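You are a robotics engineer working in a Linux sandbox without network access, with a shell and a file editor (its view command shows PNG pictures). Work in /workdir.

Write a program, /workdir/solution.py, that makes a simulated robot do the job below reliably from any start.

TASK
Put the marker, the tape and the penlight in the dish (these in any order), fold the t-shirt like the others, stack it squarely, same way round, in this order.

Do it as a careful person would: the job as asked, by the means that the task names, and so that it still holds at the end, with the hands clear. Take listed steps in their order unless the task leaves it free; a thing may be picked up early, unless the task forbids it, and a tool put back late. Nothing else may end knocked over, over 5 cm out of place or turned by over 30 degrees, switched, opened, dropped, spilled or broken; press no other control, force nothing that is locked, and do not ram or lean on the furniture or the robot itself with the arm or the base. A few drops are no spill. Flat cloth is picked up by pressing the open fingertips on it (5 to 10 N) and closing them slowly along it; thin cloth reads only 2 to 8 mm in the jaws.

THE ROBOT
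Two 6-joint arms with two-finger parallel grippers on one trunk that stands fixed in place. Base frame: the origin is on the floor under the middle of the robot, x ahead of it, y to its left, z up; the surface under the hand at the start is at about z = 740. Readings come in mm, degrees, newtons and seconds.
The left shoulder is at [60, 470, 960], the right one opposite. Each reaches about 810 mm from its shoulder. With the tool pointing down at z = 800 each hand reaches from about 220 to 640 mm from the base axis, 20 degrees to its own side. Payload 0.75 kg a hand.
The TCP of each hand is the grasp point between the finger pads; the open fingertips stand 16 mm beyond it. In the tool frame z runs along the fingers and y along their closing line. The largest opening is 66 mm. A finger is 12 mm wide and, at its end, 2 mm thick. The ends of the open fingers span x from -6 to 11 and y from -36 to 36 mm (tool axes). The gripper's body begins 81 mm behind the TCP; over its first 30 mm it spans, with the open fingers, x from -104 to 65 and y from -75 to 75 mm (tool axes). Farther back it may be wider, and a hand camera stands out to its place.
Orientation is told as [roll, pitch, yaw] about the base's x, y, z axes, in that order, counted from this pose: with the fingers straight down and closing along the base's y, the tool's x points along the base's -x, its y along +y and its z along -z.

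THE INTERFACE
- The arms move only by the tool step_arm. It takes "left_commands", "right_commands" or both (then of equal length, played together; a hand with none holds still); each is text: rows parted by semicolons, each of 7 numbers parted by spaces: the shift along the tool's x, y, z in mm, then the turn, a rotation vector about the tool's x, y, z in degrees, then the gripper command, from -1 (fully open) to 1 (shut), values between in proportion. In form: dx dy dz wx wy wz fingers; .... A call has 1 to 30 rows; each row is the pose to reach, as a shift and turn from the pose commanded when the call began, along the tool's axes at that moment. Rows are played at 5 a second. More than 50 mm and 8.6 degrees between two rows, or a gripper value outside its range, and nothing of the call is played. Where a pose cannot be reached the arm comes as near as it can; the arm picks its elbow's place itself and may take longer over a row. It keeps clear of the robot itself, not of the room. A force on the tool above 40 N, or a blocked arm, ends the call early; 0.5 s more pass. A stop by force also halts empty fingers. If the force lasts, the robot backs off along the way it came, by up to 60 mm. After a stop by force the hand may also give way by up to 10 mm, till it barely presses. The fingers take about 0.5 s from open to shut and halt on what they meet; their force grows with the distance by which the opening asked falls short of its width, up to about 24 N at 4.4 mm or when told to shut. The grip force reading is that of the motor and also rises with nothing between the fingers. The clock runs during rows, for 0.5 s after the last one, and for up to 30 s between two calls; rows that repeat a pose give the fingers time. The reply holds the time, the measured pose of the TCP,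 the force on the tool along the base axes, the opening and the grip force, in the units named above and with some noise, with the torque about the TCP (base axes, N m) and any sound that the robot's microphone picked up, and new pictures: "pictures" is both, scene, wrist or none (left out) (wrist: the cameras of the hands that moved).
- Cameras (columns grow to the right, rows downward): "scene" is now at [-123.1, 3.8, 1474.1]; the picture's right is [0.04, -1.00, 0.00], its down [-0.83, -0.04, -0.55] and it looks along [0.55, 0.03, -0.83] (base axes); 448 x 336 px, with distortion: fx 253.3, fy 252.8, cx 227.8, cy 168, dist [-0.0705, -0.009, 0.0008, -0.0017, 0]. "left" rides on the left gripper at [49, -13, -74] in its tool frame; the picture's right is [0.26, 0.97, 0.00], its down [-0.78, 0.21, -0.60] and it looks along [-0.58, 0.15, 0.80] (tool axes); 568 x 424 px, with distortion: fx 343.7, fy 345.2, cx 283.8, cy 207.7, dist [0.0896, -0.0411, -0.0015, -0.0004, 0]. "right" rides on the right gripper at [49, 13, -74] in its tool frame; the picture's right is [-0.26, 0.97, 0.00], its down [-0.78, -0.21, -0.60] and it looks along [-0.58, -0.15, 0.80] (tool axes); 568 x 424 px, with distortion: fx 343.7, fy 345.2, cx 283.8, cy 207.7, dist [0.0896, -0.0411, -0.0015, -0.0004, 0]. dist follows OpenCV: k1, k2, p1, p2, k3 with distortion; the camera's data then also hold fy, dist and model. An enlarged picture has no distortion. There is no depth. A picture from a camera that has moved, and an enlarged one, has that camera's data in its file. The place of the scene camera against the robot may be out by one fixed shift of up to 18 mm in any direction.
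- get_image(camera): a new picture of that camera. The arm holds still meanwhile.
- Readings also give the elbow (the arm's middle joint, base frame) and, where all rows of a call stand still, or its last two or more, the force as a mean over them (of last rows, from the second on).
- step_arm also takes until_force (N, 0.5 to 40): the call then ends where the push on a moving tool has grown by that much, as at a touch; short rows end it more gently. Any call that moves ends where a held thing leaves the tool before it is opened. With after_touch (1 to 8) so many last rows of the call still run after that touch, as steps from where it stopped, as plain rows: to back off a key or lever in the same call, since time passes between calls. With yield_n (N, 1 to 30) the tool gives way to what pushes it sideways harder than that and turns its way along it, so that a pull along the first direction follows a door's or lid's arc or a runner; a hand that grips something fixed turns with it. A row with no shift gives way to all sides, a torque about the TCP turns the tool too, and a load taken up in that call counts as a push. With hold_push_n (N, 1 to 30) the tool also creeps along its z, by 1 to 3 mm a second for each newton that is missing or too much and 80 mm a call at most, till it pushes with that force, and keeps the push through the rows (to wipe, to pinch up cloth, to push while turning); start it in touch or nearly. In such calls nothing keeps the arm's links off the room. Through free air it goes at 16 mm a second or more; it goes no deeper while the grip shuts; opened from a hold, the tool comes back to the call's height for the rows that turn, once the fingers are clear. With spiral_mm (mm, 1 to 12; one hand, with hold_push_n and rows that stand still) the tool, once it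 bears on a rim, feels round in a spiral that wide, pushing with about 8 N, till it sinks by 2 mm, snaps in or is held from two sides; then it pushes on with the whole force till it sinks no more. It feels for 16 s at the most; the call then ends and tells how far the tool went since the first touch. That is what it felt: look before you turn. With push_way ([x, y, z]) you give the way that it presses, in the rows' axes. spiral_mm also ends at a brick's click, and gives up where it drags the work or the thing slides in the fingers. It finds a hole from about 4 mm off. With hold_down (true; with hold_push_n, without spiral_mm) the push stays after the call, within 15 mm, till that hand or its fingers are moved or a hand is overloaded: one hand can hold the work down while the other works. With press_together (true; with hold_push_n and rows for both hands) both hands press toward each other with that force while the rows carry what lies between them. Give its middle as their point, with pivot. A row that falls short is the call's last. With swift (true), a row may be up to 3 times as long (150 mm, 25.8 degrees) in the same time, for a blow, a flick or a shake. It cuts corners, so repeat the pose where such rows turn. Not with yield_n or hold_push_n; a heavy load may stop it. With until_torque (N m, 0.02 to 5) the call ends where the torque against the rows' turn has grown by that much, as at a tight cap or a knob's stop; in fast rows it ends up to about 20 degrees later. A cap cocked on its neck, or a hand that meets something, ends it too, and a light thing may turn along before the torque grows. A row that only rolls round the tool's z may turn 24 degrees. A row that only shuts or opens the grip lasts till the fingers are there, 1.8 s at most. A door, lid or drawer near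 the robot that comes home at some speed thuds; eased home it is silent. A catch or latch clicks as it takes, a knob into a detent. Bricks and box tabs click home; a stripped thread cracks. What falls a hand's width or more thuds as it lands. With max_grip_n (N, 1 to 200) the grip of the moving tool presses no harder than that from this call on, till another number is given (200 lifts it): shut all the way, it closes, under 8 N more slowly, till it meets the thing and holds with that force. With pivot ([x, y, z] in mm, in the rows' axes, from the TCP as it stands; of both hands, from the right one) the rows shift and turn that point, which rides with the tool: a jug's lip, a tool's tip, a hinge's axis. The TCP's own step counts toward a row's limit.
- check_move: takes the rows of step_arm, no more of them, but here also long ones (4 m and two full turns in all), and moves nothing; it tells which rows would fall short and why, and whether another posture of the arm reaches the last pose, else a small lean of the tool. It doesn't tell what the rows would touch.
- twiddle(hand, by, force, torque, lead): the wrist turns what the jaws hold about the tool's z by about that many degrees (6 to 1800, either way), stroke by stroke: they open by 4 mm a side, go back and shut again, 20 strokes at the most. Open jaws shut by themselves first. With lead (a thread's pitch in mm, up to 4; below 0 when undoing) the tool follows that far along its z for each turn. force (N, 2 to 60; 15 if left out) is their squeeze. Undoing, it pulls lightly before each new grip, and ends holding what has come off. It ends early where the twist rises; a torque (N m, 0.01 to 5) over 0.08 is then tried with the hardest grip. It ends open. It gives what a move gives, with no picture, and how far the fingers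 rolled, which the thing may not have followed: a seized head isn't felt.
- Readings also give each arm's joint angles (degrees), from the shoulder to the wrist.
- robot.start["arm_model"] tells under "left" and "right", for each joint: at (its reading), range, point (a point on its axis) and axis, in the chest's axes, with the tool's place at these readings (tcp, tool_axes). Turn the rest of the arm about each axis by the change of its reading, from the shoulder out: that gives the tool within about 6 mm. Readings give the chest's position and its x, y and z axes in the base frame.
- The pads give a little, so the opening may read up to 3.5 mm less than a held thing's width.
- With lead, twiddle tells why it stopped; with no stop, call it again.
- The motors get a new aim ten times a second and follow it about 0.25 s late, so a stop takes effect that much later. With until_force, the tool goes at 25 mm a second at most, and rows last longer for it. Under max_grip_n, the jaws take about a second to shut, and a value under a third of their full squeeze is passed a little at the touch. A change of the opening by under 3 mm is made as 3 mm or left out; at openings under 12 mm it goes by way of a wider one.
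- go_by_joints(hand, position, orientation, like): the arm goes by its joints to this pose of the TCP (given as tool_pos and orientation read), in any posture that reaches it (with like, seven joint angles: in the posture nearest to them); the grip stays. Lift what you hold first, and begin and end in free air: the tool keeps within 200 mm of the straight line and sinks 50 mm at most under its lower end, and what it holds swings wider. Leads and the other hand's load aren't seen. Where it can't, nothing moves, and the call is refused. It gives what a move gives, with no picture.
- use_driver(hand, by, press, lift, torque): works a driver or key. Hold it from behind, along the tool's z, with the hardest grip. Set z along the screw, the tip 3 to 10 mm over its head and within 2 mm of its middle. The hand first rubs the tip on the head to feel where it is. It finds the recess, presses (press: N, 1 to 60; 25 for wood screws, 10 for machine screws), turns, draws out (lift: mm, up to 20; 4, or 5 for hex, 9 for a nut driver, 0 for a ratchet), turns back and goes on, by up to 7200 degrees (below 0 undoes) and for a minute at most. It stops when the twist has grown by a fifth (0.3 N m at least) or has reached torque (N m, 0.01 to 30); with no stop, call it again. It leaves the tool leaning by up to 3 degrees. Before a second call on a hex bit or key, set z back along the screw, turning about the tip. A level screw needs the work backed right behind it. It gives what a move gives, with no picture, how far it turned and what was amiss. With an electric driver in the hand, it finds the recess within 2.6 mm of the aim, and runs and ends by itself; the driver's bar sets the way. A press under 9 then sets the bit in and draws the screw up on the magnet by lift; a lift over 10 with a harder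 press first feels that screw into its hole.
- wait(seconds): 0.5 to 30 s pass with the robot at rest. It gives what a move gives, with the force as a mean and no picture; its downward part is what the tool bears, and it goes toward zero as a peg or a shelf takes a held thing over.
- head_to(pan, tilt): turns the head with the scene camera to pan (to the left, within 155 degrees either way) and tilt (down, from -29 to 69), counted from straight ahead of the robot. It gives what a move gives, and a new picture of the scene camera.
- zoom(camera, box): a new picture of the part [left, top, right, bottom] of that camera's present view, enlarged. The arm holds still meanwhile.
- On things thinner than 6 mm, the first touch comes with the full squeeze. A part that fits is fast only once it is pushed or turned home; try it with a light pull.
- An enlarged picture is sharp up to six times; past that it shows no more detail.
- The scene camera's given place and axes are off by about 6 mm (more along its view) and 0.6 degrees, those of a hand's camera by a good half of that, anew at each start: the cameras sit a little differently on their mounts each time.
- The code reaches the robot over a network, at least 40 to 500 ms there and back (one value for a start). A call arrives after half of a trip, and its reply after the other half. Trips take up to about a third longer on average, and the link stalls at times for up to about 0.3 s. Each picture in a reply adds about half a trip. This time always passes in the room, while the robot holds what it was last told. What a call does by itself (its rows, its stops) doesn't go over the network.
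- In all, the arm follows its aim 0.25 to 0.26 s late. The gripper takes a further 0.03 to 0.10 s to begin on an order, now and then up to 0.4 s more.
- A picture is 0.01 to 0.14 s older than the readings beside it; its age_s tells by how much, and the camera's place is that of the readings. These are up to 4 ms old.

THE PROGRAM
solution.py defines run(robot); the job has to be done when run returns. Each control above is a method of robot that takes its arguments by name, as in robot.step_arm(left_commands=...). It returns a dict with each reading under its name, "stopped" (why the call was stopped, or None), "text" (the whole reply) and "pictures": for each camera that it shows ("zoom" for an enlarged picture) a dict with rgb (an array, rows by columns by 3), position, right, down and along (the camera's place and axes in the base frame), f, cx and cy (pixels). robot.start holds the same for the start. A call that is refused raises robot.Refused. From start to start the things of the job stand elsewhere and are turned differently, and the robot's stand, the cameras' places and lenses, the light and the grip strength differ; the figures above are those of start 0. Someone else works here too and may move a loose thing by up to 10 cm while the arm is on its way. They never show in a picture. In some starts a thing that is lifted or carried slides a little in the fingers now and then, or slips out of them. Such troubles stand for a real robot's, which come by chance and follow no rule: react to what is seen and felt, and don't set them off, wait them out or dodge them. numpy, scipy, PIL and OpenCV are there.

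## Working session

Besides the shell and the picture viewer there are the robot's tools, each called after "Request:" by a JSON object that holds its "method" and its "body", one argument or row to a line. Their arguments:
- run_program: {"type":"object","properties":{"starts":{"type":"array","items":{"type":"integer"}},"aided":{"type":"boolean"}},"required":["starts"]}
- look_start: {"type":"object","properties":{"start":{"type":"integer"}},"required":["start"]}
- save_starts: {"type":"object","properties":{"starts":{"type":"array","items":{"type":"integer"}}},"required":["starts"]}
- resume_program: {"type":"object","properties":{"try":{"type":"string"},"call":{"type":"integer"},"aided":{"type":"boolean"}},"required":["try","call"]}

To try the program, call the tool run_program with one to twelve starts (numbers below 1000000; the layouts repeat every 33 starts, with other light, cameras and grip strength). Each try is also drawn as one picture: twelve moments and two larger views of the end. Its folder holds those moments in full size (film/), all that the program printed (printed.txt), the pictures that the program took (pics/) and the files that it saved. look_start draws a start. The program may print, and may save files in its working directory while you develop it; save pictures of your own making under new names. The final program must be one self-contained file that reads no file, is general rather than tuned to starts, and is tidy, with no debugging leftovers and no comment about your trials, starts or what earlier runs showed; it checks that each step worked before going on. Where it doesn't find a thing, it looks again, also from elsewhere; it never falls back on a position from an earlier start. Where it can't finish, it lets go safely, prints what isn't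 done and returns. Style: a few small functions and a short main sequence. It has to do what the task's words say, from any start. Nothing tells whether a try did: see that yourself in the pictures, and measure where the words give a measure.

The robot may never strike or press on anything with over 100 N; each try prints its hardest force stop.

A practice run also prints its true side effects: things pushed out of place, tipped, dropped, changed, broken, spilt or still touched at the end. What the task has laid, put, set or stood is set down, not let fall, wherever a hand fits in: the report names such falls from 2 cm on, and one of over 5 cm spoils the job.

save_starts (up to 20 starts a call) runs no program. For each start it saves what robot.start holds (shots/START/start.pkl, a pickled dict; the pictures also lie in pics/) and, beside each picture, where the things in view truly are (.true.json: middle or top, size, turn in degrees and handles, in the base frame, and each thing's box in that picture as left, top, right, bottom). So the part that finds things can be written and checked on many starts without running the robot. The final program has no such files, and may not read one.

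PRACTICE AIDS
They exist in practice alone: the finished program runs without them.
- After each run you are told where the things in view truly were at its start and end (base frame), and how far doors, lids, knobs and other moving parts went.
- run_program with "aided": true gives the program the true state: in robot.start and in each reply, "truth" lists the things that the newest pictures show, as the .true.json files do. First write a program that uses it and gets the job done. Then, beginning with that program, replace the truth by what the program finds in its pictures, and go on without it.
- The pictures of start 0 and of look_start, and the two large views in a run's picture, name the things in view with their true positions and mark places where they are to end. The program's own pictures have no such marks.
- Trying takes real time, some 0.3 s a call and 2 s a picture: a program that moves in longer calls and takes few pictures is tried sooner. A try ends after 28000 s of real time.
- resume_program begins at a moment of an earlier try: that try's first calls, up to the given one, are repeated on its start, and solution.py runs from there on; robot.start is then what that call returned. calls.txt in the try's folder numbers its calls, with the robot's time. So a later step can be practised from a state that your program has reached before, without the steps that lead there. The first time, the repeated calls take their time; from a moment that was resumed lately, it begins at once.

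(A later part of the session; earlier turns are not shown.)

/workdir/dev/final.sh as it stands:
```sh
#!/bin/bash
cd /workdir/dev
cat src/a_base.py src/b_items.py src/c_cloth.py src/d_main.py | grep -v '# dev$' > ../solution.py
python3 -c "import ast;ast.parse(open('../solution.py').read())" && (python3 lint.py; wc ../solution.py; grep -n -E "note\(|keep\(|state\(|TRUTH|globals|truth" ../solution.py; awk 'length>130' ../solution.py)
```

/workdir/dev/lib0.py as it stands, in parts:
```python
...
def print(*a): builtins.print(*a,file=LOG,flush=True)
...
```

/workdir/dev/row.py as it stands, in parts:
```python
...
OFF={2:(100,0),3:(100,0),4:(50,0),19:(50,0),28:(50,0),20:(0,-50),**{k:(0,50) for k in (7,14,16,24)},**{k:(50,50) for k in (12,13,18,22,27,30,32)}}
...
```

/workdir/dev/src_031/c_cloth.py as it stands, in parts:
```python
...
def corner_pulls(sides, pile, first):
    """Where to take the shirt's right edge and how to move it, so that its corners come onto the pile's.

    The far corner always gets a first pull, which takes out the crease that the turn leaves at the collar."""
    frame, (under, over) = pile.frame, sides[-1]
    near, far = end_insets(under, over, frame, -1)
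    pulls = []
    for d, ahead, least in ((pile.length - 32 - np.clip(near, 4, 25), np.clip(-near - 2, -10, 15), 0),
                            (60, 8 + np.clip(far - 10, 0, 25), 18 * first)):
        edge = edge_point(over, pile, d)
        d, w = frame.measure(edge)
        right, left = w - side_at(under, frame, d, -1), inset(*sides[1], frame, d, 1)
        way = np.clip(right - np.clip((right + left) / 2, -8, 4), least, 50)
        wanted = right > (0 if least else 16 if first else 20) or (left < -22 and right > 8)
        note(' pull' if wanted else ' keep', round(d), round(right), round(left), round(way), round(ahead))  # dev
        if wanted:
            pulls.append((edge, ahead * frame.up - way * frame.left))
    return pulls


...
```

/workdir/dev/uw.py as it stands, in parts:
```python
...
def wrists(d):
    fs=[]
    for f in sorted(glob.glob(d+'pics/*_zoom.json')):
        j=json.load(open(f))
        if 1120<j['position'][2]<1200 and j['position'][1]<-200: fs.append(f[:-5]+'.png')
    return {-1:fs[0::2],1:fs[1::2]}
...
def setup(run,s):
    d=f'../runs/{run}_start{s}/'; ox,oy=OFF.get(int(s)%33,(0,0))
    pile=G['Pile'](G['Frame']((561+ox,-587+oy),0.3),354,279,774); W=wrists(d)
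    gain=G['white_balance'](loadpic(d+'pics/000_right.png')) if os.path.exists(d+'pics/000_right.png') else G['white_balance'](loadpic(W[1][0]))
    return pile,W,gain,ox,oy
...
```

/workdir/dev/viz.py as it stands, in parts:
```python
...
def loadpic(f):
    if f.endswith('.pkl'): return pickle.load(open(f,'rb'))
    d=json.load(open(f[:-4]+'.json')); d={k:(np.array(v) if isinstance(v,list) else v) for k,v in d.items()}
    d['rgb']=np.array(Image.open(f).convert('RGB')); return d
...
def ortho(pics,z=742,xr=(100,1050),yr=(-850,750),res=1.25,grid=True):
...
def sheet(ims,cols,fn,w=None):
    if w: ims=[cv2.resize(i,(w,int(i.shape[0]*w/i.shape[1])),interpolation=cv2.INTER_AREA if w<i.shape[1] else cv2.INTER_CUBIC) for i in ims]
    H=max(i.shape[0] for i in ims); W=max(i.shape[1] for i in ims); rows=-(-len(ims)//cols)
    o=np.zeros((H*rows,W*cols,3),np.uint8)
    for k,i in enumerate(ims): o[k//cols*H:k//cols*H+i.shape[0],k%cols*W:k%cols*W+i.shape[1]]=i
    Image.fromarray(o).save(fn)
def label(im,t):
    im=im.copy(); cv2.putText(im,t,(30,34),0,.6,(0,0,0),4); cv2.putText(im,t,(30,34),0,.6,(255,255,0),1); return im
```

View /workdir/dev/out/b.png

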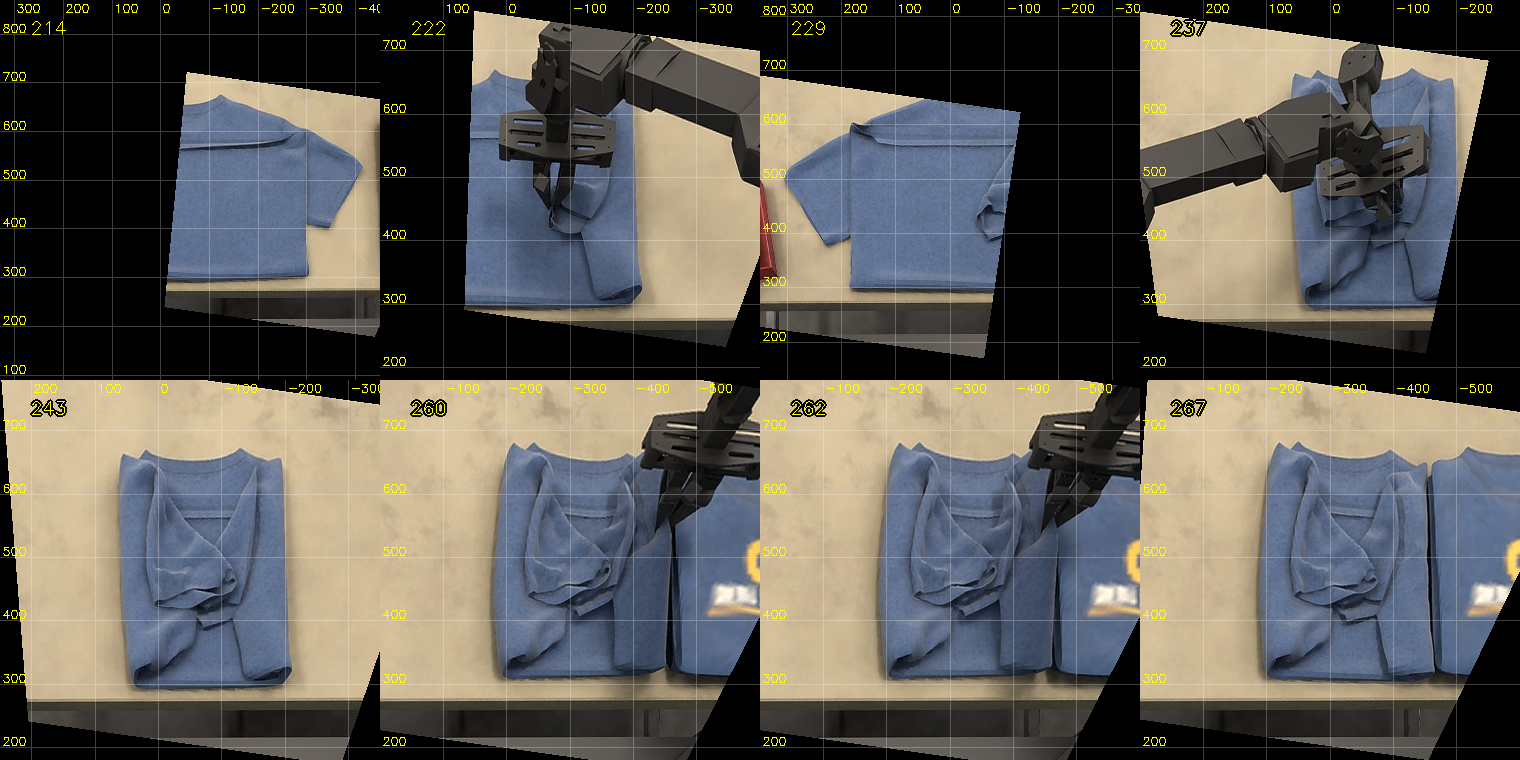

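```bash
cd /workdir/dev; cat > ud.py <<'E'
# the packet just before the turn, unaided runs: ud.py RUN starts cols w [back]
from uw import *
run=sys.argv[1]; w=int(sys.argv[4]); ims=[]; back=int(sys.argv[5]) if len(sys.argv)>5 else 2
for s in sys.argv[2].split(','):
    d=f'../runs/{run}_start{s}/'; W=wrists(d); fs=sorted(glob.glob(d+'pics/*_zoom.png')); ox,oy=OFF.get(int(s)%33,(0,0))
    p=loadpic(fs[fs.index(W[-1][1])-back])
    im=ortho([p],z=748,xr=(160+ox,600+ox),yr=(-560+oy,-120+oy),res=440/w,grid=False)[:w,:w]
    im=np.clip(im*(140/np.median(im[im[...,2]>im[...,0]*1.3][:,2])),0,255).astype(np.uint8)
    ims.append(label(im,s))
sheet(ims,int(sys.argv[3]),'out/b.png')
E
python3 ud.py 031 $(seq -s, 2013 2024) 4 380; cp out/b.png out/c.png; python3 uw.py 031 $(seq -s, 2013 2024) 0 4 380
```

```text
2013 r0/2  R [17,10,8,11,24] [-14,-3] L [-8,-9,-16,-24,-36] [7,-13]
2014 r0/2  R [12,7,4,11,29] [2,-10] L [-5,-8,-7,-13,-25] [4,-3]
2015 r0/2  R [13,4,4,13,39] [6,1] L [-7,-13,-15,-20,-39] [7,-2]
2016 r0/3  R [64,40,13,7,23] [-12,31] L [-11,-12,-12,-10,-10] [-9,1]
2017 r0/2  R [15,9,1,8,11] [11,11] L [8,5,0,-6,-9] [6,-8]
2018 r0/2  R [11,11,11,21,44] [-8,2] L [-18,-23,-28,-26,-26] [11,-7]
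2019 r0/2  R [22,12,7,13,28] [-4,-3] L [-8,-11,-12,-12,-10] [5,-10]
2020 r0/2  R [36,20,9,11,35] [-10,15] L [-12,-16,-19,-16,-17] [-12,-4]
2021 r0/2  R [43,22,10,11,28] [0,16] L [-6,-11,-14,-18,-26] [5,-9]
2022 r0/2  R [30,11,6,9,18] [-4,12] L [-16,-12,-14,-12,-12] [0,-2]
2023 r0/2  R [22,13,9,12,24] [13,-17] L [-13,-11,-14,-15,-18] [4,-9]
2024 r0/2  R [22,13,8,10,13] [1,-11] L [-13,-12,-12,-6,-7] [-3,-6]
```

View /workdir/dev/out/c.png

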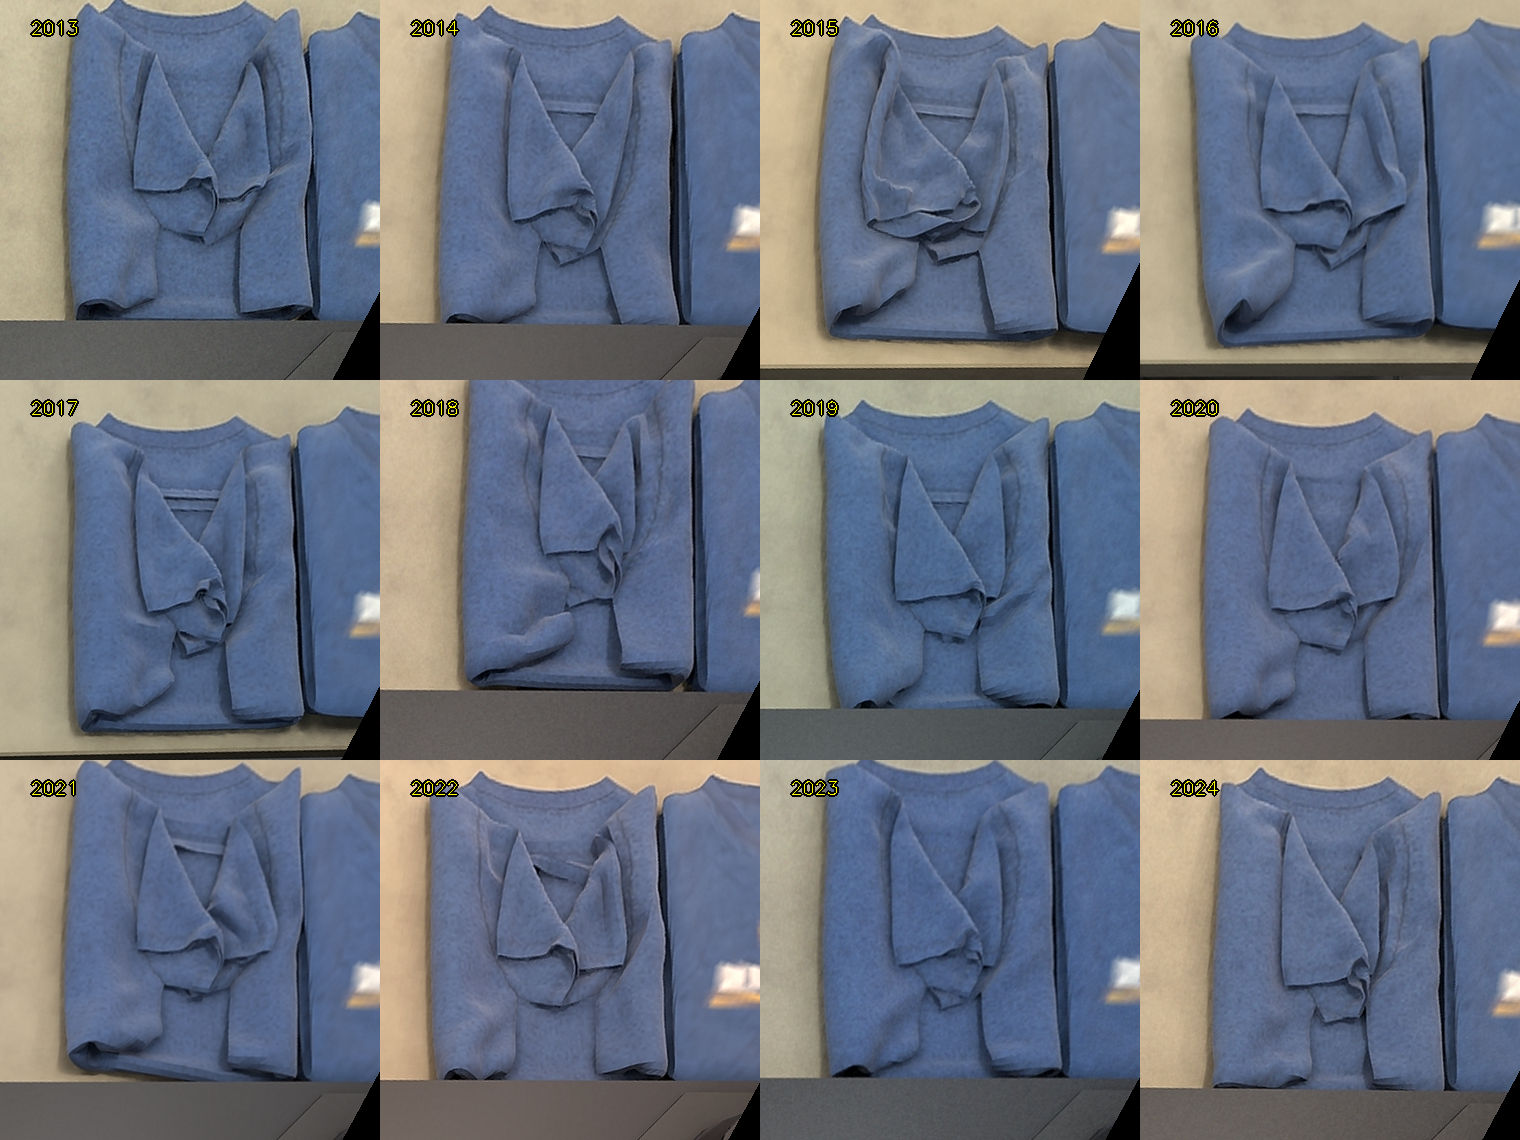

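```bash
cd /workdir; for d in runs/030_* runs/024_*; do echo -n "$d "; grep -E "\] end[0-9]" $d/log.txt | grep -o -E "'top': [0-9.]+" | tr '\n' ' '; grep misfit $d/log.txt | cut -c8-; done; cat dev/src/dev_head.py; python3 - <<'E'
import json,glob
f=sorted(glob.glob('/workdir/shots/1002/pics/*scene*.true.json'))[0]; print(open(f).read()[:3000])
E
```

```text
runs/030_start1002 'top': 821.0  misfit 14
runs/030_start1003 'top': 817.0  misfit 11
runs/030_start1004 'top': 818.0  misfit 13
runs/030_start1007 'top': 817.0  misfit 9
runs/030_start1008 'top': 820.0  misfit 14
runs/030_start1010 'top': 818.0  misfit 15
runs/030_start1022 'top': 817.0  misfit 13
runs/030_start1030 'top': 819.0  misfit 14
runs/030_start1046 'top': 823.0  misfit 11
runs/030_start1061 'top': 826.0  misfit 11
runs/030_start1073 'top': 818.0  misfit 9
runs/030_start34 'top': 817.0  misfit 17
runs/024_start33 'top': 816.0  misfit 8
runs/024_start34 runs/024_start35 'top': 818.0  misfit 13
runs/024_start36 'top': 824.0  misfit 15
runs/024_start37 'top': 827.0  misfit 12
runs/024_start38 'top': 823.0  misfit 12
runs/024_start39 'top': 817.0  misfit 10
runs/024_start40 'top': 815.0  misfit 11
runs/024_start41 'top': 817.0  misfit 10
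runs/024_start42 'top': 815.0  misfit 9
runs/024_start43 'top': 818.0  misfit 12
runs/024_start44 'top': 826.0  misfit 15
import pickle, time, builtins
LOG = open('log.txt', 'w'); TRUTH = {}; COUNT = [0]; T0 = time.time()
def note(*a): builtins.print('[%4d]' % (time.time() - T0), *a, file=LOG, flush=True)
def keep(name, pic):
    pickle.dump({**pic, 'TRUTH': dict(TRUTH)}, open('%02d_%s.pkl' % (COUNT[0], name), 'wb')); COUNT[0] += 1
def truths(reply):
    TRUTH.update({t['name']: t for t in reply['truth'] if 'centre' in t and t['name'] != 'folded t-shirt'})
    pile = [t for t in reply['truth'] if t['name'] == 'folded t-shirt']
    if pile: TRUTH['pile'] = [[int(c) for c in t.get('centre', t.get('top', [0]))] + [t.get('yaw')] for t in pile]
def state(name, eyes, wide=False):
    if wide: eyes.look((400, -30, 800), (300, 400))
    keep(name, eyes.last); t = TRUTH.get('work t-shirt', {})
    note(name, {k[:3]: [[int(c) for c in p] for p in t[k]] if k in ('own_corners', 'corners') else t[k] for k in ('own_corners', 'neck', 'top_z', 'corners') if k in t}, TRUTH.get('pile'))
def joints(arms): return [[int(a) for a in arms.reply[h + '_joint angles']] for h in SIDE]
def variant(robot):
    chosen = {**VAR.get('all', {}), **VAR.get(IDS.get(tuple(robot.start['left_tool_pos'])), {})}
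    note('variant', chosen); globals().update(chosen)
{"time_s": 0.0, "things": [{"name": "marker", "centre": [317.0, -276.0, 751.0], "size": [127.0, 20.0, 22.0], "yaw": 7.0, "tilt": 0, "foot_top_z": [740.0, 762.0], "box": [293, 146, 309, 177]}, {"name": "dish", "top": [337.0, 365.0, 744.0], "size": [132.0, 162.0], "yaw": -93.0}, {"name": "tape", "centre": [498.0, -295.0, 753.0], "size": [57.0, 52.0, 26.0], "yaw": -96.0, "tilt": 0, "foot_top_z": [740.0, 766.0], "box": [289, 115, 305, 130]}, {"name": "penlight", "centre": [568.0, 401.0, 749.0], "size": [96.0, 30.0, 19.0], "yaw": -8.0, "tilt": 0, "foot_top_z": [740.0, 759.0], "box": [118, 106, 133, 125]}, {"name": "work t-shirt", "centre": [540.0, -8.0, 750.0], "corners": [[610.0, 339.0, 745.0], [231.0, 225.0, 750.0], [302.0, -242.0, 742.0], [729.0, -348.0, 744.0]], "top_z": 784.0, "own_corners": [[302.0, -242.0, 742.0], [231.0, 225.0, 750.0], [619.0, 330.0, 747.0], [729.0, -348.0, 744.0]], "lies_open": 0.73, "neck": [773.0, -9.0, 742.0], "box": [139, 78, 304, 187]}, {"name": "dish", "centre": [337.0, 365.0, 755.0], "size": [140.0, 170.0, 30.0], "yaw": -93.0, "tilt": 0, "foot_top_z": [740.0, 770.0], "box": [94, 140, 146, 184]}, {"name": "folded t-shirt", "centre": [432.0, -536.0, 769.0], "size": [286.0, 372.0, 20.0], "yaw": -89.0, "tilt": 0, "foot_top_z": [760.0, 779.0], "box": [319, 99, 414, 173]}, {"name": "folded t-shirt", "centre": [450.0, -543.0, 749.0], "size": [286.0, 372.0, 20.0], "yaw": -91.0, "tilt": 0, "foot_top_z": [736.0, 762.0], "box": [321, 115, 409, 174]}]}
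```

```bash
cd /workdir/dev; python3 - <<'E'
def sub(f,a,b):
    s=open(f).read(); assert s.count(a)==1,(a,s.count(a)); open(f,'w').write(s.replace(a,b))
c='src/c_cloth.py'
sub(c,"""    for d, ahead, least in ((pile.length - 32 - np.clip(near, 4, 25), np.clip(-near - 2, -10, 15), 0),
                            (60, 8 + np.clip(far - 10, 0, 25), 18 * first)):
""","""    for d, ahead, creased in ((pile.length - 32 - np.clip(near, 4, 25), np.clip(-near - 2, -10, 15), False),
                              (60, 8 + np.clip(far - 10, 0, 25), first)):
""")
sub(c,"""        way = np.clip(right - np.clip((right + left) / 2, -8, 4), least, 50)
        wanted = right > (0 if least else 16 if first else 20) or (left < -22 and right > 8)
""","""        way = np.clip(right - np.clip((right + left) / 2, -13, 4), 18 if creased else 10, 50)
        wanted = right > (0 if creased else 16 if first else 20) or (left < -20 and right > -7)
""")
E
./build.sh; python3 mock.py 2 | tail -2; ./final.sh; cp -r src src_032; cp ../solution.py sol_032.py
```

```text
built
Stopped, as an edge of the t-shirt lies 56 mm from the pile's. Not made sure of: stacking it squarely, putting the full dish back.
2 147 231.7000000000001
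unused top set()
unused methods Failed []
unused methods Frame []
unused methods Arms []
unused methods Eyes []
 1199  7188 56039 ../solution.py
```

Request:
{"method": "run_program", "body": {
  "starts": [2015,2025,2026,2027,2028,2029,2030,2031,2032,2033,2034,2035],
  "aided": false
}}

```text
start 2015: the program ran to its end; ended at 396 s after 299 calls; force stops 1, the hardest at 40 N; side effects: none; picture: runs/032_start2015/film.png
truly, at the start (base frame, mm): marker middle [390.0, -339.0, 751.0], turned 3.0 degrees; dish top [413.0, 285.0, 744.0], turned -76.0 degrees; tape middle [511.0, -370.0, 753.0], turned -51.0 degrees; penlight middle [606.0, 350.0, 749.0], turned 158.0 degrees; work t-shirt middle [590.0, -58.0, 750.0], its own corners (two of the hem, then the upper outer ends) [[352.0, -292.0, 742.0], [281.0, 175.0, 750.0], [669.0, 280.0, 747.0], [779.0, -398.0, 744.0]], the middle of its top edge [823.0, -59.0, 742.0], 73% lying open; dish middle [413.0, 285.0, 755.0], turned -76.0 degrees
truly, at the end (base frame, mm): marker middle [413.0, 251.0, 755.0], turned -171.0 degrees; dish top [409.0, 290.0, 744.0], turned -78.0 degrees; tape middle [458.0, 314.0, 757.0], turned -167.0 degrees; penlight middle [374.0, 329.0, 753.0], turned -160.0 degrees; work t-shirt middle [476.0, -585.0, 792.0], its own corners (two of the hem, then the upper outer ends) [[595.0, -470.0, 798.0], [598.0, -698.0, 790.0], [501.0, -539.0, 785.0], [465.0, -529.0, 786.0]], the middle of its top edge [666.0, -598.0, 781.0], 29% lying open; folded t-shirt middle [482.0, -585.0, 769.0], turned -89.0 degrees; folded t-shirt middle [500.0, -592.0, 749.0], turned -92.0 degrees
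The job is done.

start 2025: the program ran to its end; ended at 341 s after 281 calls; force stops 0; side effects: none; picture: runs/032_start2025/film.png
truly, at the start (base frame, mm): marker middle [317.0, -276.0, 751.0], turned 7.0 degrees; dish top [337.0, 365.0, 744.0], turned -93.0 degrees; tape middle [498.0, -295.0, 753.0], turned -96.0 degrees; penlight middle [568.0, 401.0, 749.0], turned -8.0 degrees; work t-shirt middle [540.0, -8.0, 750.0], its own corners (two of the hem, then the upper outer ends) [[302.0, -242.0, 742.0], [231.0, 225.0, 750.0], [619.0, 330.0, 747.0], [729.0, -348.0, 744.0]], the middle of its top edge [773.0, -9.0, 742.0], 73% lying open; dish middle [337.0, 365.0, 755.0], turned -93.0 degrees
truly, at the end (base frame, mm): marker middle [323.0, 330.0, 755.0], turned 171.0 degrees; dish top [330.0, 367.0, 744.0], turned -96.0 degrees; tape middle [385.0, 371.0, 757.0], turned -9.0 degrees; penlight middle [304.0, 407.0, 753.0], turned -6.0 degrees; work t-shirt middle [422.0, -538.0, 793.0], its own corners (two of the hem, then the upper outer ends) [[533.0, -449.0, 804.0], [547.0, -658.0, 794.0], [417.0, -491.0, 788.0], [422.0, -449.0, 780.0]], the middle of its top edge [609.0, -554.0, 781.0], 29% lying open; folded t-shirt middle [432.0, -535.0, 769.0], turned -89.0 degrees; folded t-shirt middle [450.0, -542.0, 749.0], turned -91.0 degrees; dish middle [330.0, 367.0, 755.0], turned -96.0 degrees
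The job is done.

start 2026: the program ran to its end; ended at 403 s after 292 calls; force stops 0; side effects: none; picture: runs/032_start2026/film.png
truly, at the start (base frame, mm): marker middle [394.0, -311.0, 751.0], turned -31.0 degrees; dish top [349.0, 380.0, 744.0], turned -87.0 degrees; tape middle [529.0, -296.0, 753.0], turned -92.0 degrees; penlight middle [579.0, 400.0, 749.0], turned 112.0 degrees; work t-shirt middle [540.0, -8.0, 750.0], its own corners (two of the hem, then the upper outer ends) [[302.0, -242.0, 742.0], [231.0, 225.0, 750.0], [619.0, 330.0, 747.0], [729.0, -348.0, 744.0]], the middle of its top edge [773.0, -9.0, 742.0], 73% lying open; dish middle [349.0, 380.0, 755.0], turned -87.0 degrees
truly, at the end (base frame, mm): marker middle [346.0, 351.0, 755.0], turned -172.0 degrees; dish top [346.0, 387.0, 744.0], turned -86.0 degrees; tape middle [398.0, 405.0, 757.0], turned 4.0 degrees; penlight middle [320.0, 429.0, 753.0], turned -169.0 degrees; work t-shirt middle [415.0, -533.0, 792.0], its own corners (two of the hem, then the upper outer ends) [[527.0, -404.0, 800.0], [529.0, -640.0, 789.0], [441.0, -482.0, 782.0], [409.0, -464.0, 780.0]], the middle of its top edge [605.0, -544.0, 781.0], 30% lying open; folded t-shirt middle [432.0, -536.0, 769.0], turned -89.0 degrees; folded t-shirt middle [450.0, -542.0, 749.0], turned -91.0 degrees; dish middle [346.0, 387.0, 755.0], turned -86.0 degrees
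The job is done.

start 2027: the program ran to its end; ended at 408 s after 304 calls; force stops 0; side effects: none; picture: runs/032_start2027/film.png
truly, at the start (base frame, mm): marker middle [282.0, -307.0, 751.0], turned 19.0 degrees; dish top [316.0, 352.0, 744.0], turned -84.0 degrees; tape middle [434.0, -304.0, 753.0], turned -60.0 degrees; penlight middle [496.0, 457.0, 749.0], turned -42.0 degrees; work t-shirt middle [490.0, -8.0, 750.0], its own corners (two of the hem, then the upper outer ends) [[252.0, -242.0, 742.0], [181.0, 225.0, 750.0], [569.0, 330.0, 747.0], [679.0, -348.0, 744.0]], the middle of its top edge [723.0, -9.0, 742.0], 73% lying open; dish middle [316.0, 352.0, 755.0], turned -84.0 degrees
truly, at the end (base frame, mm): marker middle [309.0, 304.0, 755.0], turned 178.0 degrees; dish top [311.0, 348.0, 744.0], turned -88.0 degrees; tape middle [357.0, 356.0, 757.0], turned 179.0 degrees; penlight middle [279.0, 387.0, 753.0], turned 9.0 degrees; work t-shirt middle [372.0, -534.0, 791.0], its own corners (two of the hem, then the upper outer ends) [[496.0, -415.0, 801.0], [484.0, -648.0, 790.0], [420.0, -490.0, 789.0], [356.0, -433.0, 780.0]], the middle of its top edge [560.0, -535.0, 781.0], 31% lying open; folded t-shirt middle [382.0, -535.0, 769.0], turned -89.0 degrees; folded t-shirt middle [400.0, -541.0, 749.0], turned -91.0 degrees
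The job is done.

start 2028: the program ran to its end; ended at 409 s after 284 calls; force stops 0; side effects: none; picture: runs/032_start2028/film.png
truly, at the start (base frame, mm): marker middle [311.0, -334.0, 751.0], turned -27.0 degrees; dish top [296.0, 277.0, 744.0], turned -100.0 degrees; tape middle [497.0, -358.0, 753.0], turned -96.0 degrees; penlight middle [509.0, 339.0, 749.0], turned -90.0 degrees; work t-shirt middle [490.0, -58.0, 750.0], its own corners (two of the hem, then the upper outer ends) [[252.0, -292.0, 742.0], [181.0, 175.0, 750.0], [569.0, 280.0, 747.0], [679.0, -398.0, 744.0]], the middle of its top edge [723.0, -59.0, 742.0], 73% lying open; dish middle [296.0, 277.0, 755.0], turned -100.0 degrees; folded t-shirt middle [382.0, -586.0, 769.0], turned -89.0 degrees
truly, at the end (base frame, mm): marker middle [284.0, 238.0, 755.0], turned 171.0 degrees; dish top [290.0, 277.0, 744.0], turned -99.0 degrees; tape middle [344.0, 278.0, 757.0], turned -9.0 degrees; penlight middle [268.0, 321.0, 753.0], turned -9.0 degrees; work t-shirt middle [372.0, -588.0, 792.0], its own corners (two of the hem, then the upper outer ends) [[481.0, -465.0, 797.0], [483.0, -698.0, 788.0], [396.0, -550.0, 792.0], [372.0, -537.0, 792.0]], the middle of its top edge [562.0, -601.0, 781.0], 29% lying open; folded t-shirt middle [382.0, -585.0, 769.0], turned -89.0 degrees; folded t-shirt middle [400.0, -591.0, 749.0], turned -91.0 degrees
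The job is done.

start 2029: the program ran to its end; ended at 399 s after 288 calls; force stops 0; side effects: none; picture: runs/032_start2029/film.png
truly, at the start (base frame, mm): marker middle [287.0, -315.0, 751.0], turned 5.0 degrees; dish top [302.0, 384.0, 744.0], turned -99.0 degrees; tape middle [490.0, -287.0, 753.0], turned -74.0 degrees; penlight middle [468.0, 417.0, 749.0], turned -98.0 degrees; work t-shirt middle [490.0, -8.0, 750.0], its own corners (two of the hem, then the upper outer ends) [[252.0, -242.0, 742.0], [181.0, 225.0, 750.0], [569.0, 330.0, 747.0], [679.0, -348.0, 744.0]], the middle of its top edge [723.0, -9.0, 742.0], 73% lying open; dish middle [302.0, 384.0, 755.0], turned -99.0 degrees
truly, at the end (base frame, mm): marker middle [293.0, 344.0, 755.0], turned 172.0 degrees; dish top [302.0, 384.0, 744.0], turned -98.0 degrees; tape middle [356.0, 385.0, 757.0], turned -11.0 degrees; penlight middle [277.0, 426.0, 753.0], turned 171.0 degrees; work t-shirt middle [375.0, -539.0, 792.0], its own corners (two of the hem, then the upper outer ends) [[490.0, -413.0, 801.0], [495.0, -654.0, 787.0], [395.0, -513.0, 785.0], [362.0, -456.0, 780.0]], the middle of its top edge [565.0, -541.0, 781.0], 31% lying open; folded t-shirt middle [382.0, -536.0, 769.0], turned -89.0 degrees; folded t-shirt middle [400.0, -542.0, 749.0], turned -91.0 degrees; dish middle [302.0, 384.0, 755.0], turned -98.0 degrees
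The job is done.

start 2030: the program ran to its end; ended at 334 s after 277 calls; force stops 0; side effects: none; picture: runs/032_start2030/film.png
truly, at the start (base frame, mm): marker middle [270.0, -336.0, 751.0], turned -25.0 degrees; dish top [301.0, 266.0, 744.0], turned -88.0 degrees; tape middle [424.0, -368.0, 753.0], turned -92.0 degrees; penlight middle [484.0, 359.0, 749.0], turned 162.0 degrees; work t-shirt middle [490.0, -58.0, 750.0], its own corners (two of the hem, then the upper outer ends) [[252.0, -292.0, 742.0], [181.0, 175.0, 750.0], [569.0, 280.0, 747.0], [679.0, -398.0, 744.0]], the middle of its top edge [723.0, -59.0, 742.0], 73% lying open; dish middle [301.0, 266.0, 755.0], turned -88.0 degrees
truly, at the end (base frame, mm): marker middle [307.0, 226.0, 755.0], turned -170.0 degrees; dish top [309.0, 268.0, 744.0], turned -83.0 degrees; tape middle [359.0, 282.0, 757.0], turned 10.0 degrees; penlight middle [275.0, 300.0, 753.0], turned -172.0 degrees; work t-shirt middle [369.0, -591.0, 792.0], its own corners (two of the hem, then the upper outer ends) [[491.0, -473.0, 796.0], [487.0, -698.0, 787.0], [397.0, -538.0, 786.0], [361.0, -526.0, 782.0]], the middle of its top edge [558.0, -588.0, 781.0], 29% lying open; folded t-shirt middle [382.0, -586.0, 769.0], turned -89.0 degrees; folded t-shirt middle [400.0, -592.0, 749.0], turned -91.0 degrees
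The job is done.

start 2031: the program ran to its end; ended at 471 s after 287 calls; force stops 0; side effects: none; picture: runs/032_start2031/film.png
truly, at the start (base frame, mm): marker middle [337.0, -314.0, 751.0], turned -22.0 degrees; dish top [346.0, 349.0, 744.0], turned -96.0 degrees; tape middle [471.0, -299.0, 753.0], turned -82.0 degrees; penlight middle [560.0, 404.0, 749.0], turned 80.0 degrees; work t-shirt middle [540.0, -8.0, 750.0], its own corners (two of the hem, then the upper outer ends) [[302.0, -242.0, 742.0], [231.0, 225.0, 750.0], [619.0, 330.0, 747.0], [729.0, -348.0, 744.0]], the middle of its top edge [773.0, -9.0, 742.0], 73% lying open; dish middle [346.0, 349.0, 755.0], turned -96.0 degrees
truly, at the end (base frame, mm): marker middle [343.0, 304.0, 755.0], turned 172.0 degrees; dish top [344.0, 347.0, 744.0], turned -97.0 degrees; tape middle [398.0, 343.0, 757.0], turned -9.0 degrees; penlight middle [321.0, 384.0, 753.0], turned -9.0 degrees; work t-shirt middle [420.0, -532.0, 792.0], its own corners (two of the hem, then the upper outer ends) [[536.0, -447.0, 806.0], [527.0, -638.0, 792.0], [460.0, -495.0, 788.0], [415.0, -430.0, 782.0]], the middle of its top edge [603.0, -533.0, 781.0], 30% lying open; folded t-shirt middle [432.0, -535.0, 769.0], turned -89.0 degrees; folded t-shirt middle [450.0, -542.0, 749.0], turned -91.0 degrees
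The job is done.

start 2032: the program ran to its end; ended at 374 s after 281 calls; force stops 1, the hardest at 40 N; side effects: none; picture: runs/032_start2032/film.png
truly, at the start (base frame, mm): marker middle [424.0, -338.0, 751.0], turned 23.0 degrees; dish top [347.0, 307.0, 744.0], turned -87.0 degrees; tape middle [532.0, -342.0, 753.0], turned -86.0 degrees; penlight middle [519.0, 437.0, 749.0], turned 56.0 degrees; work t-shirt middle [540.0, -58.0, 750.0], its own corners (two of the hem, then the upper outer ends) [[302.0, -292.0, 742.0], [231.0, 175.0, 750.0], [619.0, 280.0, 747.0], [729.0, -398.0, 744.0]], the middle of its top edge [773.0, -59.0, 742.0], 73% lying open; dish middle [347.0, 307.0, 755.0], turned -87.0 degrees
truly, at the end (base frame, mm): marker middle [340.0, 262.0, 755.0], turned -180.0 degrees; dish top [342.0, 303.0, 744.0], turned -89.0 degrees; tape middle [392.0, 310.0, 757.0], turned 1.0 degrees; penlight middle [316.0, 341.0, 753.0], turned 4.0 degrees; work t-shirt middle [433.0, -587.0, 793.0], its own corners (two of the hem, then the upper outer ends) [[551.0, -474.0, 802.0], [549.0, -705.0, 792.0], [500.0, -568.0, 780.0], [412.0, -485.0, 780.0]], the middle of its top edge [615.0, -591.0, 781.0], 31% lying open; folded t-shirt middle [435.0, -586.0, 769.0], turned -89.0 degrees; folded t-shirt middle [453.0, -592.0, 749.0], turned -91.0 degrees
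The job is done.

start 2033: the program ran to its end; ended at 412 s after 273 calls; force stops 0; side effects: none; picture: runs/032_start2033/film.png
truly, at the start (base frame, mm): marker middle [279.0, -379.0, 751.0], turned -5.0 degrees; dish top [302.0, 288.0, 744.0], turned -109.0 degrees; tape middle [401.0, -389.0, 753.0], turned -107.0 degrees; penlight middle [442.0, 269.0, 749.0], turned -94.0 degrees; work t-shirt middle [490.0, -108.0, 750.0], its own corners (two of the hem, then the upper outer ends) [[252.0, -342.0, 742.0], [181.0, 125.0, 750.0], [569.0, 230.0, 747.0], [679.0, -448.0, 744.0]], the middle of its top edge [723.0, -109.0, 742.0], 73% lying open; dish middle [302.0, 288.0, 755.0], turned -109.0 degrees
truly, at the end (base frame, mm): marker middle [280.0, 253.0, 753.0], turned 160.0 degrees; dish top [296.0, 285.0, 744.0], turned -108.0 degrees; tape middle [343.0, 277.0, 757.0], turned -20.0 degrees; penlight middle [278.0, 330.0, 753.0], turned -19.0 degrees; work t-shirt middle [369.0, -635.0, 793.0], its own corners (two of the hem, then the upper outer ends) [[482.0, -517.0, 799.0], [488.0, -742.0, 787.0], [387.0, -601.0, 790.0], [356.0, -570.0, 783.0]], the middle of its top edge [558.0, -643.0, 781.0], 29% lying open; folded t-shirt middle [382.0, -636.0, 769.0], turned -89.0 degrees; folded t-shirt middle [400.0, -642.0, 749.0], turned -91.0 degrees
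The job is done.

start 2034: the program ran to its end; ended at 355 s after 274 calls; force stops 0; side effects: none; picture: runs/032_start2034/film.png
truly, at the start (base frame, mm): marker middle [312.0, -365.0, 751.0], turned 13.0 degrees; dish top [324.0, 351.0, 744.0], turned -91.0 degrees; tape middle [426.0, -337.0, 753.0], turned -95.0 degrees; penlight middle [521.0, 339.0, 749.0], turned 162.0 degrees; work t-shirt middle [490.0, -58.0, 750.0], its own corners (two of the hem, then the upper outer ends) [[252.0, -292.0, 742.0], [181.0, 175.0, 750.0], [569.0, 280.0, 747.0], [679.0, -398.0, 744.0]], the middle of its top edge [723.0, -59.0, 742.0], 73% lying open; dish middle [324.0, 351.0, 755.0], turned -91.0 degrees
truly, at the end (base frame, mm): marker middle [299.0, 306.0, 755.0], turned 168.0 degrees; dish top [315.0, 347.0, 744.0], turned -97.0 degrees; tape middle [361.0, 349.0, 757.0], turned -10.0 degrees; penlight middle [291.0, 393.0, 753.0], turned 172.0 degrees; work t-shirt middle [373.0, -588.0, 791.0], its own corners (two of the hem, then the upper outer ends) [[478.0, -473.0, 795.0], [482.0, -683.0, 788.0], [402.0, -532.0, 785.0], [354.0, -519.0, 780.0]], the middle of its top edge [567.0, -585.0, 781.0], 30% lying open; folded t-shirt middle [382.0, -586.0, 769.0], turned -89.0 degrees; folded t-shirt middle [400.0, -592.0, 749.0], turned -91.0 degrees
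Stopped, as an edge of the t-shirt lies 27 mm from the pile's. Not made sure of: stacking it squarely, putting the full dish back.

start 2035: the program ran to its end; ended at 383 s after 283 calls; force stops 0; side effects: none; picture: runs/032_start2035/film.png
truly, at the start (base frame, mm): marker middle [380.0, -272.0, 751.0], turned 8.0 degrees; dish top [349.0, 351.0, 744.0], turned -102.0 degrees; tape middle [529.0, -307.0, 753.0], turned -95.0 degrees; penlight middle [512.0, 366.0, 749.0], turned -100.0 degrees; work t-shirt middle [540.0, -8.0, 750.0], its own corners (two of the hem, then the upper outer ends) [[302.0, -242.0, 742.0], [231.0, 225.0, 750.0], [619.0, 330.0, 747.0], [729.0, -348.0, 744.0]], the middle of its top edge [773.0, -9.0, 742.0], 73% lying open; dish middle [349.0, 351.0, 755.0], turned -102.0 degrees
truly, at the end (base frame, mm): marker middle [325.0, 314.0, 755.0], turned 166.0 degrees; dish top [341.0, 353.0, 744.0], turned -104.0 degrees; tape middle [389.0, 348.0, 757.0], turned -15.0 degrees; penlight middle [320.0, 397.0, 753.0], turned -14.0 degrees; work t-shirt middle [421.0, -540.0, 793.0], its own corners (two of the hem, then the upper outer ends) [[536.0, -426.0, 801.0], [541.0, -648.0, 788.0], [436.0, -509.0, 783.0], [415.0, -481.0, 785.0]], the middle of its top edge [610.0, -551.0, 781.0], 28% lying open; folded t-shirt middle [431.0, -534.0, 769.0], turned -89.0 degrees; folded t-shirt middle [449.0, -541.0, 749.0], turned -91.0 degrees
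The job is done.
```

```bash
cd /workdir/dev; python3 uw.py 032 2015,$(seq -s, 2025 2035) 0 4 200; python3 uw.py 032 2015,$(seq -s, 2025 2035) -1 4 380
```

```text
2015 r0/2  R [12,11,3,11,30] [13,-12] L [-13,-15,-20,-23,-26] [2,-5]
2025 r0/2  R [31,13,5,12,28] [5,3] L [-13,-13,-20,-19,-21] [-1,-5]
2026 r0/2  R [32,17,8,11,34] [-12,11] L [-16,-16,-20,-27,-39] [4,-6]
2027 r0/2  R [11,11,10,11,19] [4,-7] L [-9,-9,-14,-18,-24] [4,-3]
2028 r0/2  R [12,10,2,11,20] [-4,-2] L [-8,-10,-11,-11,-11] [1,-9]
2029 r0/2  R [28,12,6,10,11] [2,2] L [-25,-20,-23,-24,-26] [3,-3]
2030 r0/2  R [33,14,3,9,23] [-4,11] L [-8,-9,-10,-9,-14] [3,-6]
2031 r0/2  R [40,26,13,21,40] [8,10] L [-27,-29,-29,-24,-30] [6,2]
2032 r0/2  R [38,30,11,39,81] [31,8] L [-37,-37,-37,-38,-37] [-1,-3]
2033 r0/2  R [36,17,9,7,17] [-11,16] L [-2,-7,-10,-8,-12] [-6,-7]
2034 r0/2  R [22,12,3,10,22] [0,-16] L [-7,-12,-20,-31,-39] [12,-9]
2035 r0/2  R [11,12,6,13,34] [-1,-8] L [-4,-6,-13,-16,-13] [11,-15]
2015 r1/2  R [5,-1,-6,-10,-5] [13,-18] L [-2,-6,-7,-11,-12] [-5,-15]
2025 r1/2  R [-4,-6,5,-6,-2] [9,-4] L [-5,-1,-6,-8,-9] [-1,-12]
2026 r1/2  R [3,-2,-2,-8,-5] [4,-3] L [-5,-7,-10,-8,-18] [-9,-10]
2027 r1/2  R [0,1,22,0,-1] [-2,-8] L [-7,-7,-7,-10,-18] [-4,-11]
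2028 r1/2  R [-5,-5,-5,1,6] [3,-8] L [-7,-7,-7,-2,-9] [-2,-12]
2029 r1/2  R [-3,-6,2,-12,-12] [4,-9] L [-7,-6,-7,-7,-11] [3,-10]
2030 r1/2  R [-2,-7,-10,-10,-3] [6,-7] L [-5,-5,-6,2,3] [-2,-7]
2031 r1/2  R [-3,-5,18,-5,-4] [-2,-7] L [-6,-10,-13,-11,-8] [-7,-4]
2032 r1/2  R [-11,-15,2,-12,10] [11,-12] L [-7,-6,-9,-8,-8] [-7,-14]
2033 r1/2  R [1,-4,-5,-2,1] [0,-5] L [-3,2,-4,-4,-1] [-5,-11]
2034 r1/2  R [3,-2,-9,-13,-13] [4,-14] L [-4,-9,-8,-10,-27] [12,-10]
2035 r1/2  R [-4,-4,10,-4,1] [-4,-4] L [-1,-2,0,0,0] [1,-9]
```

View /workdir/dev/out/b.png

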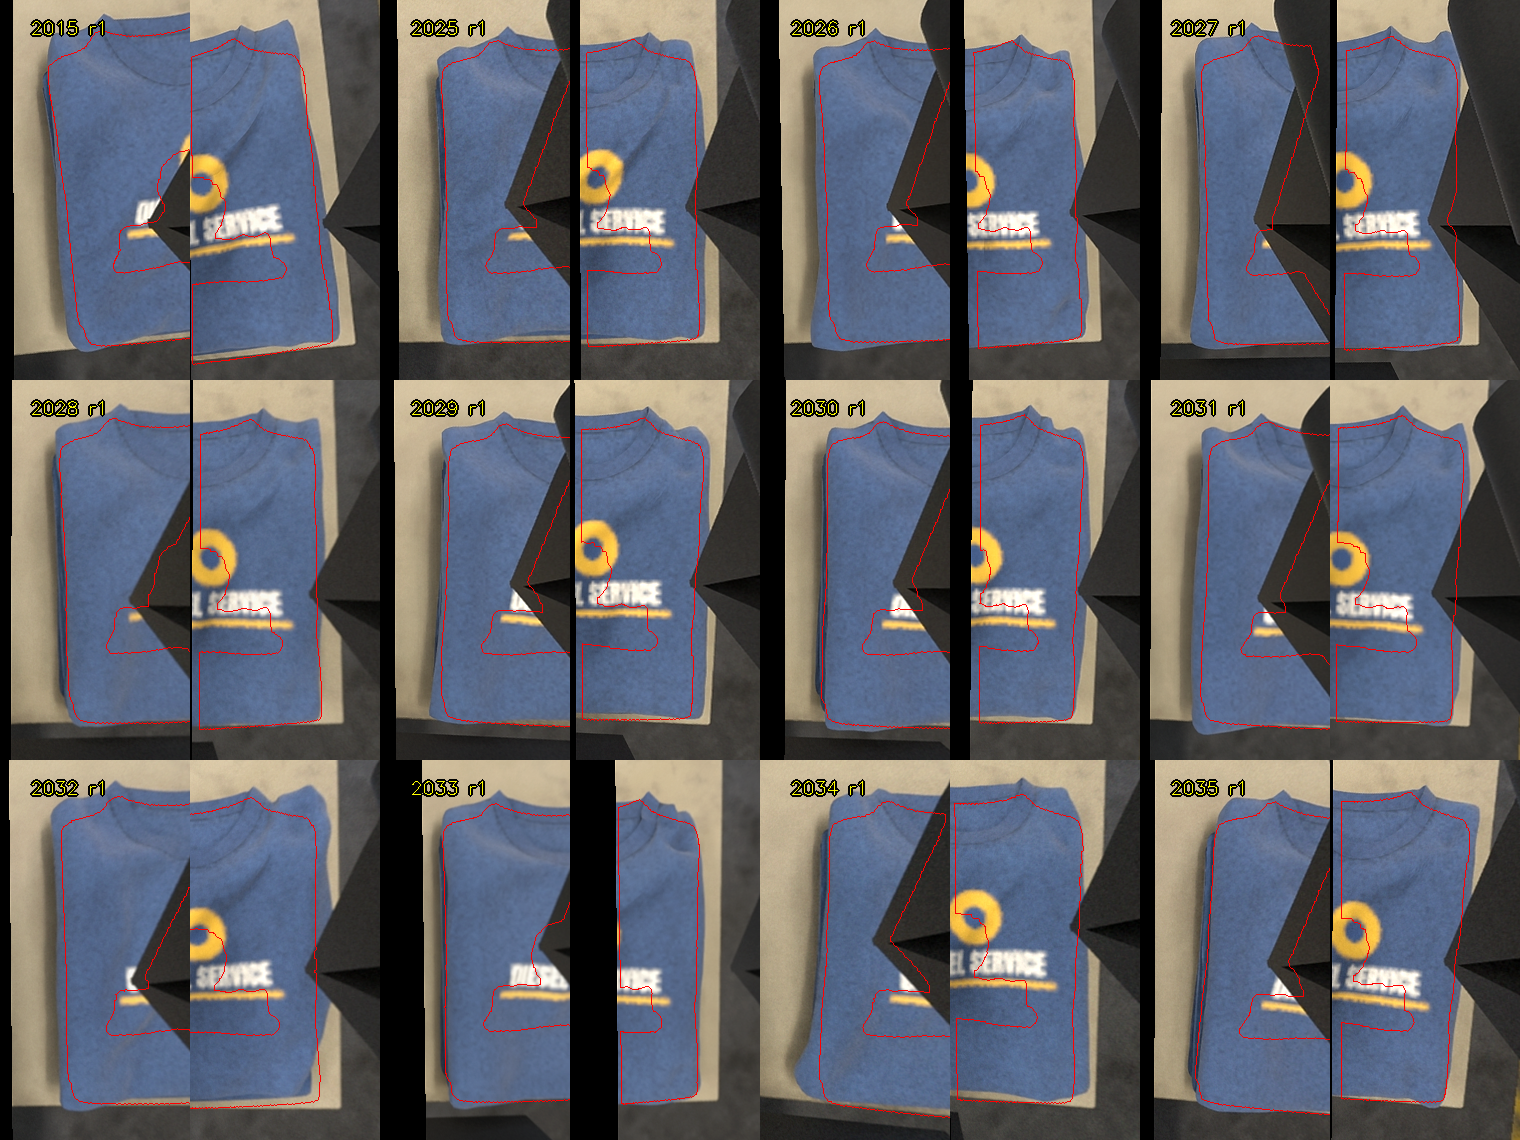

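```bash
cd /workdir/dev; cat > up.py <<'E'
# packet before the drag and before the turn, near half: up.py RUN:start,... cols w
from uw import *
ims=[]; w=int(sys.argv[3])
for rs in sys.argv[1].split(','):
    run,s=rs.split(':'); d=f'../runs/{run}_start{s}/'; W=wrists(d); fs=sorted(glob.glob(d+'pics/*_zoom.png')); ox,oy=OFF.get(int(s)%33,(0,0))
    for f,yr in ((fs[fs.index(W[1][0])+1],(-260,120)),(fs[fs.index(W[-1][1])-2],(-520,-140))):
        p=loadpic(f)
        im=ortho([p],z=752,xr=(170+ox,400+ox),yr=(yr[0]+oy,yr[1]+oy),res=380/w,grid=False)[:,:w]
        im=np.clip(im*(140/np.median(im[im[...,2]>im[...,0]*1.3][:,2])),0,255).astype(np.uint8)
        ims.append(label(im,s))
sheet(ims,int(sys.argv[2]),'out/b.png')
E
python3 up.py 032:2034,032:2026,032:2027,031:2015,031:2013,032:2032,032:2030,032:2033,032:2035,031:2016 4 380
```

```text
(no output)
```

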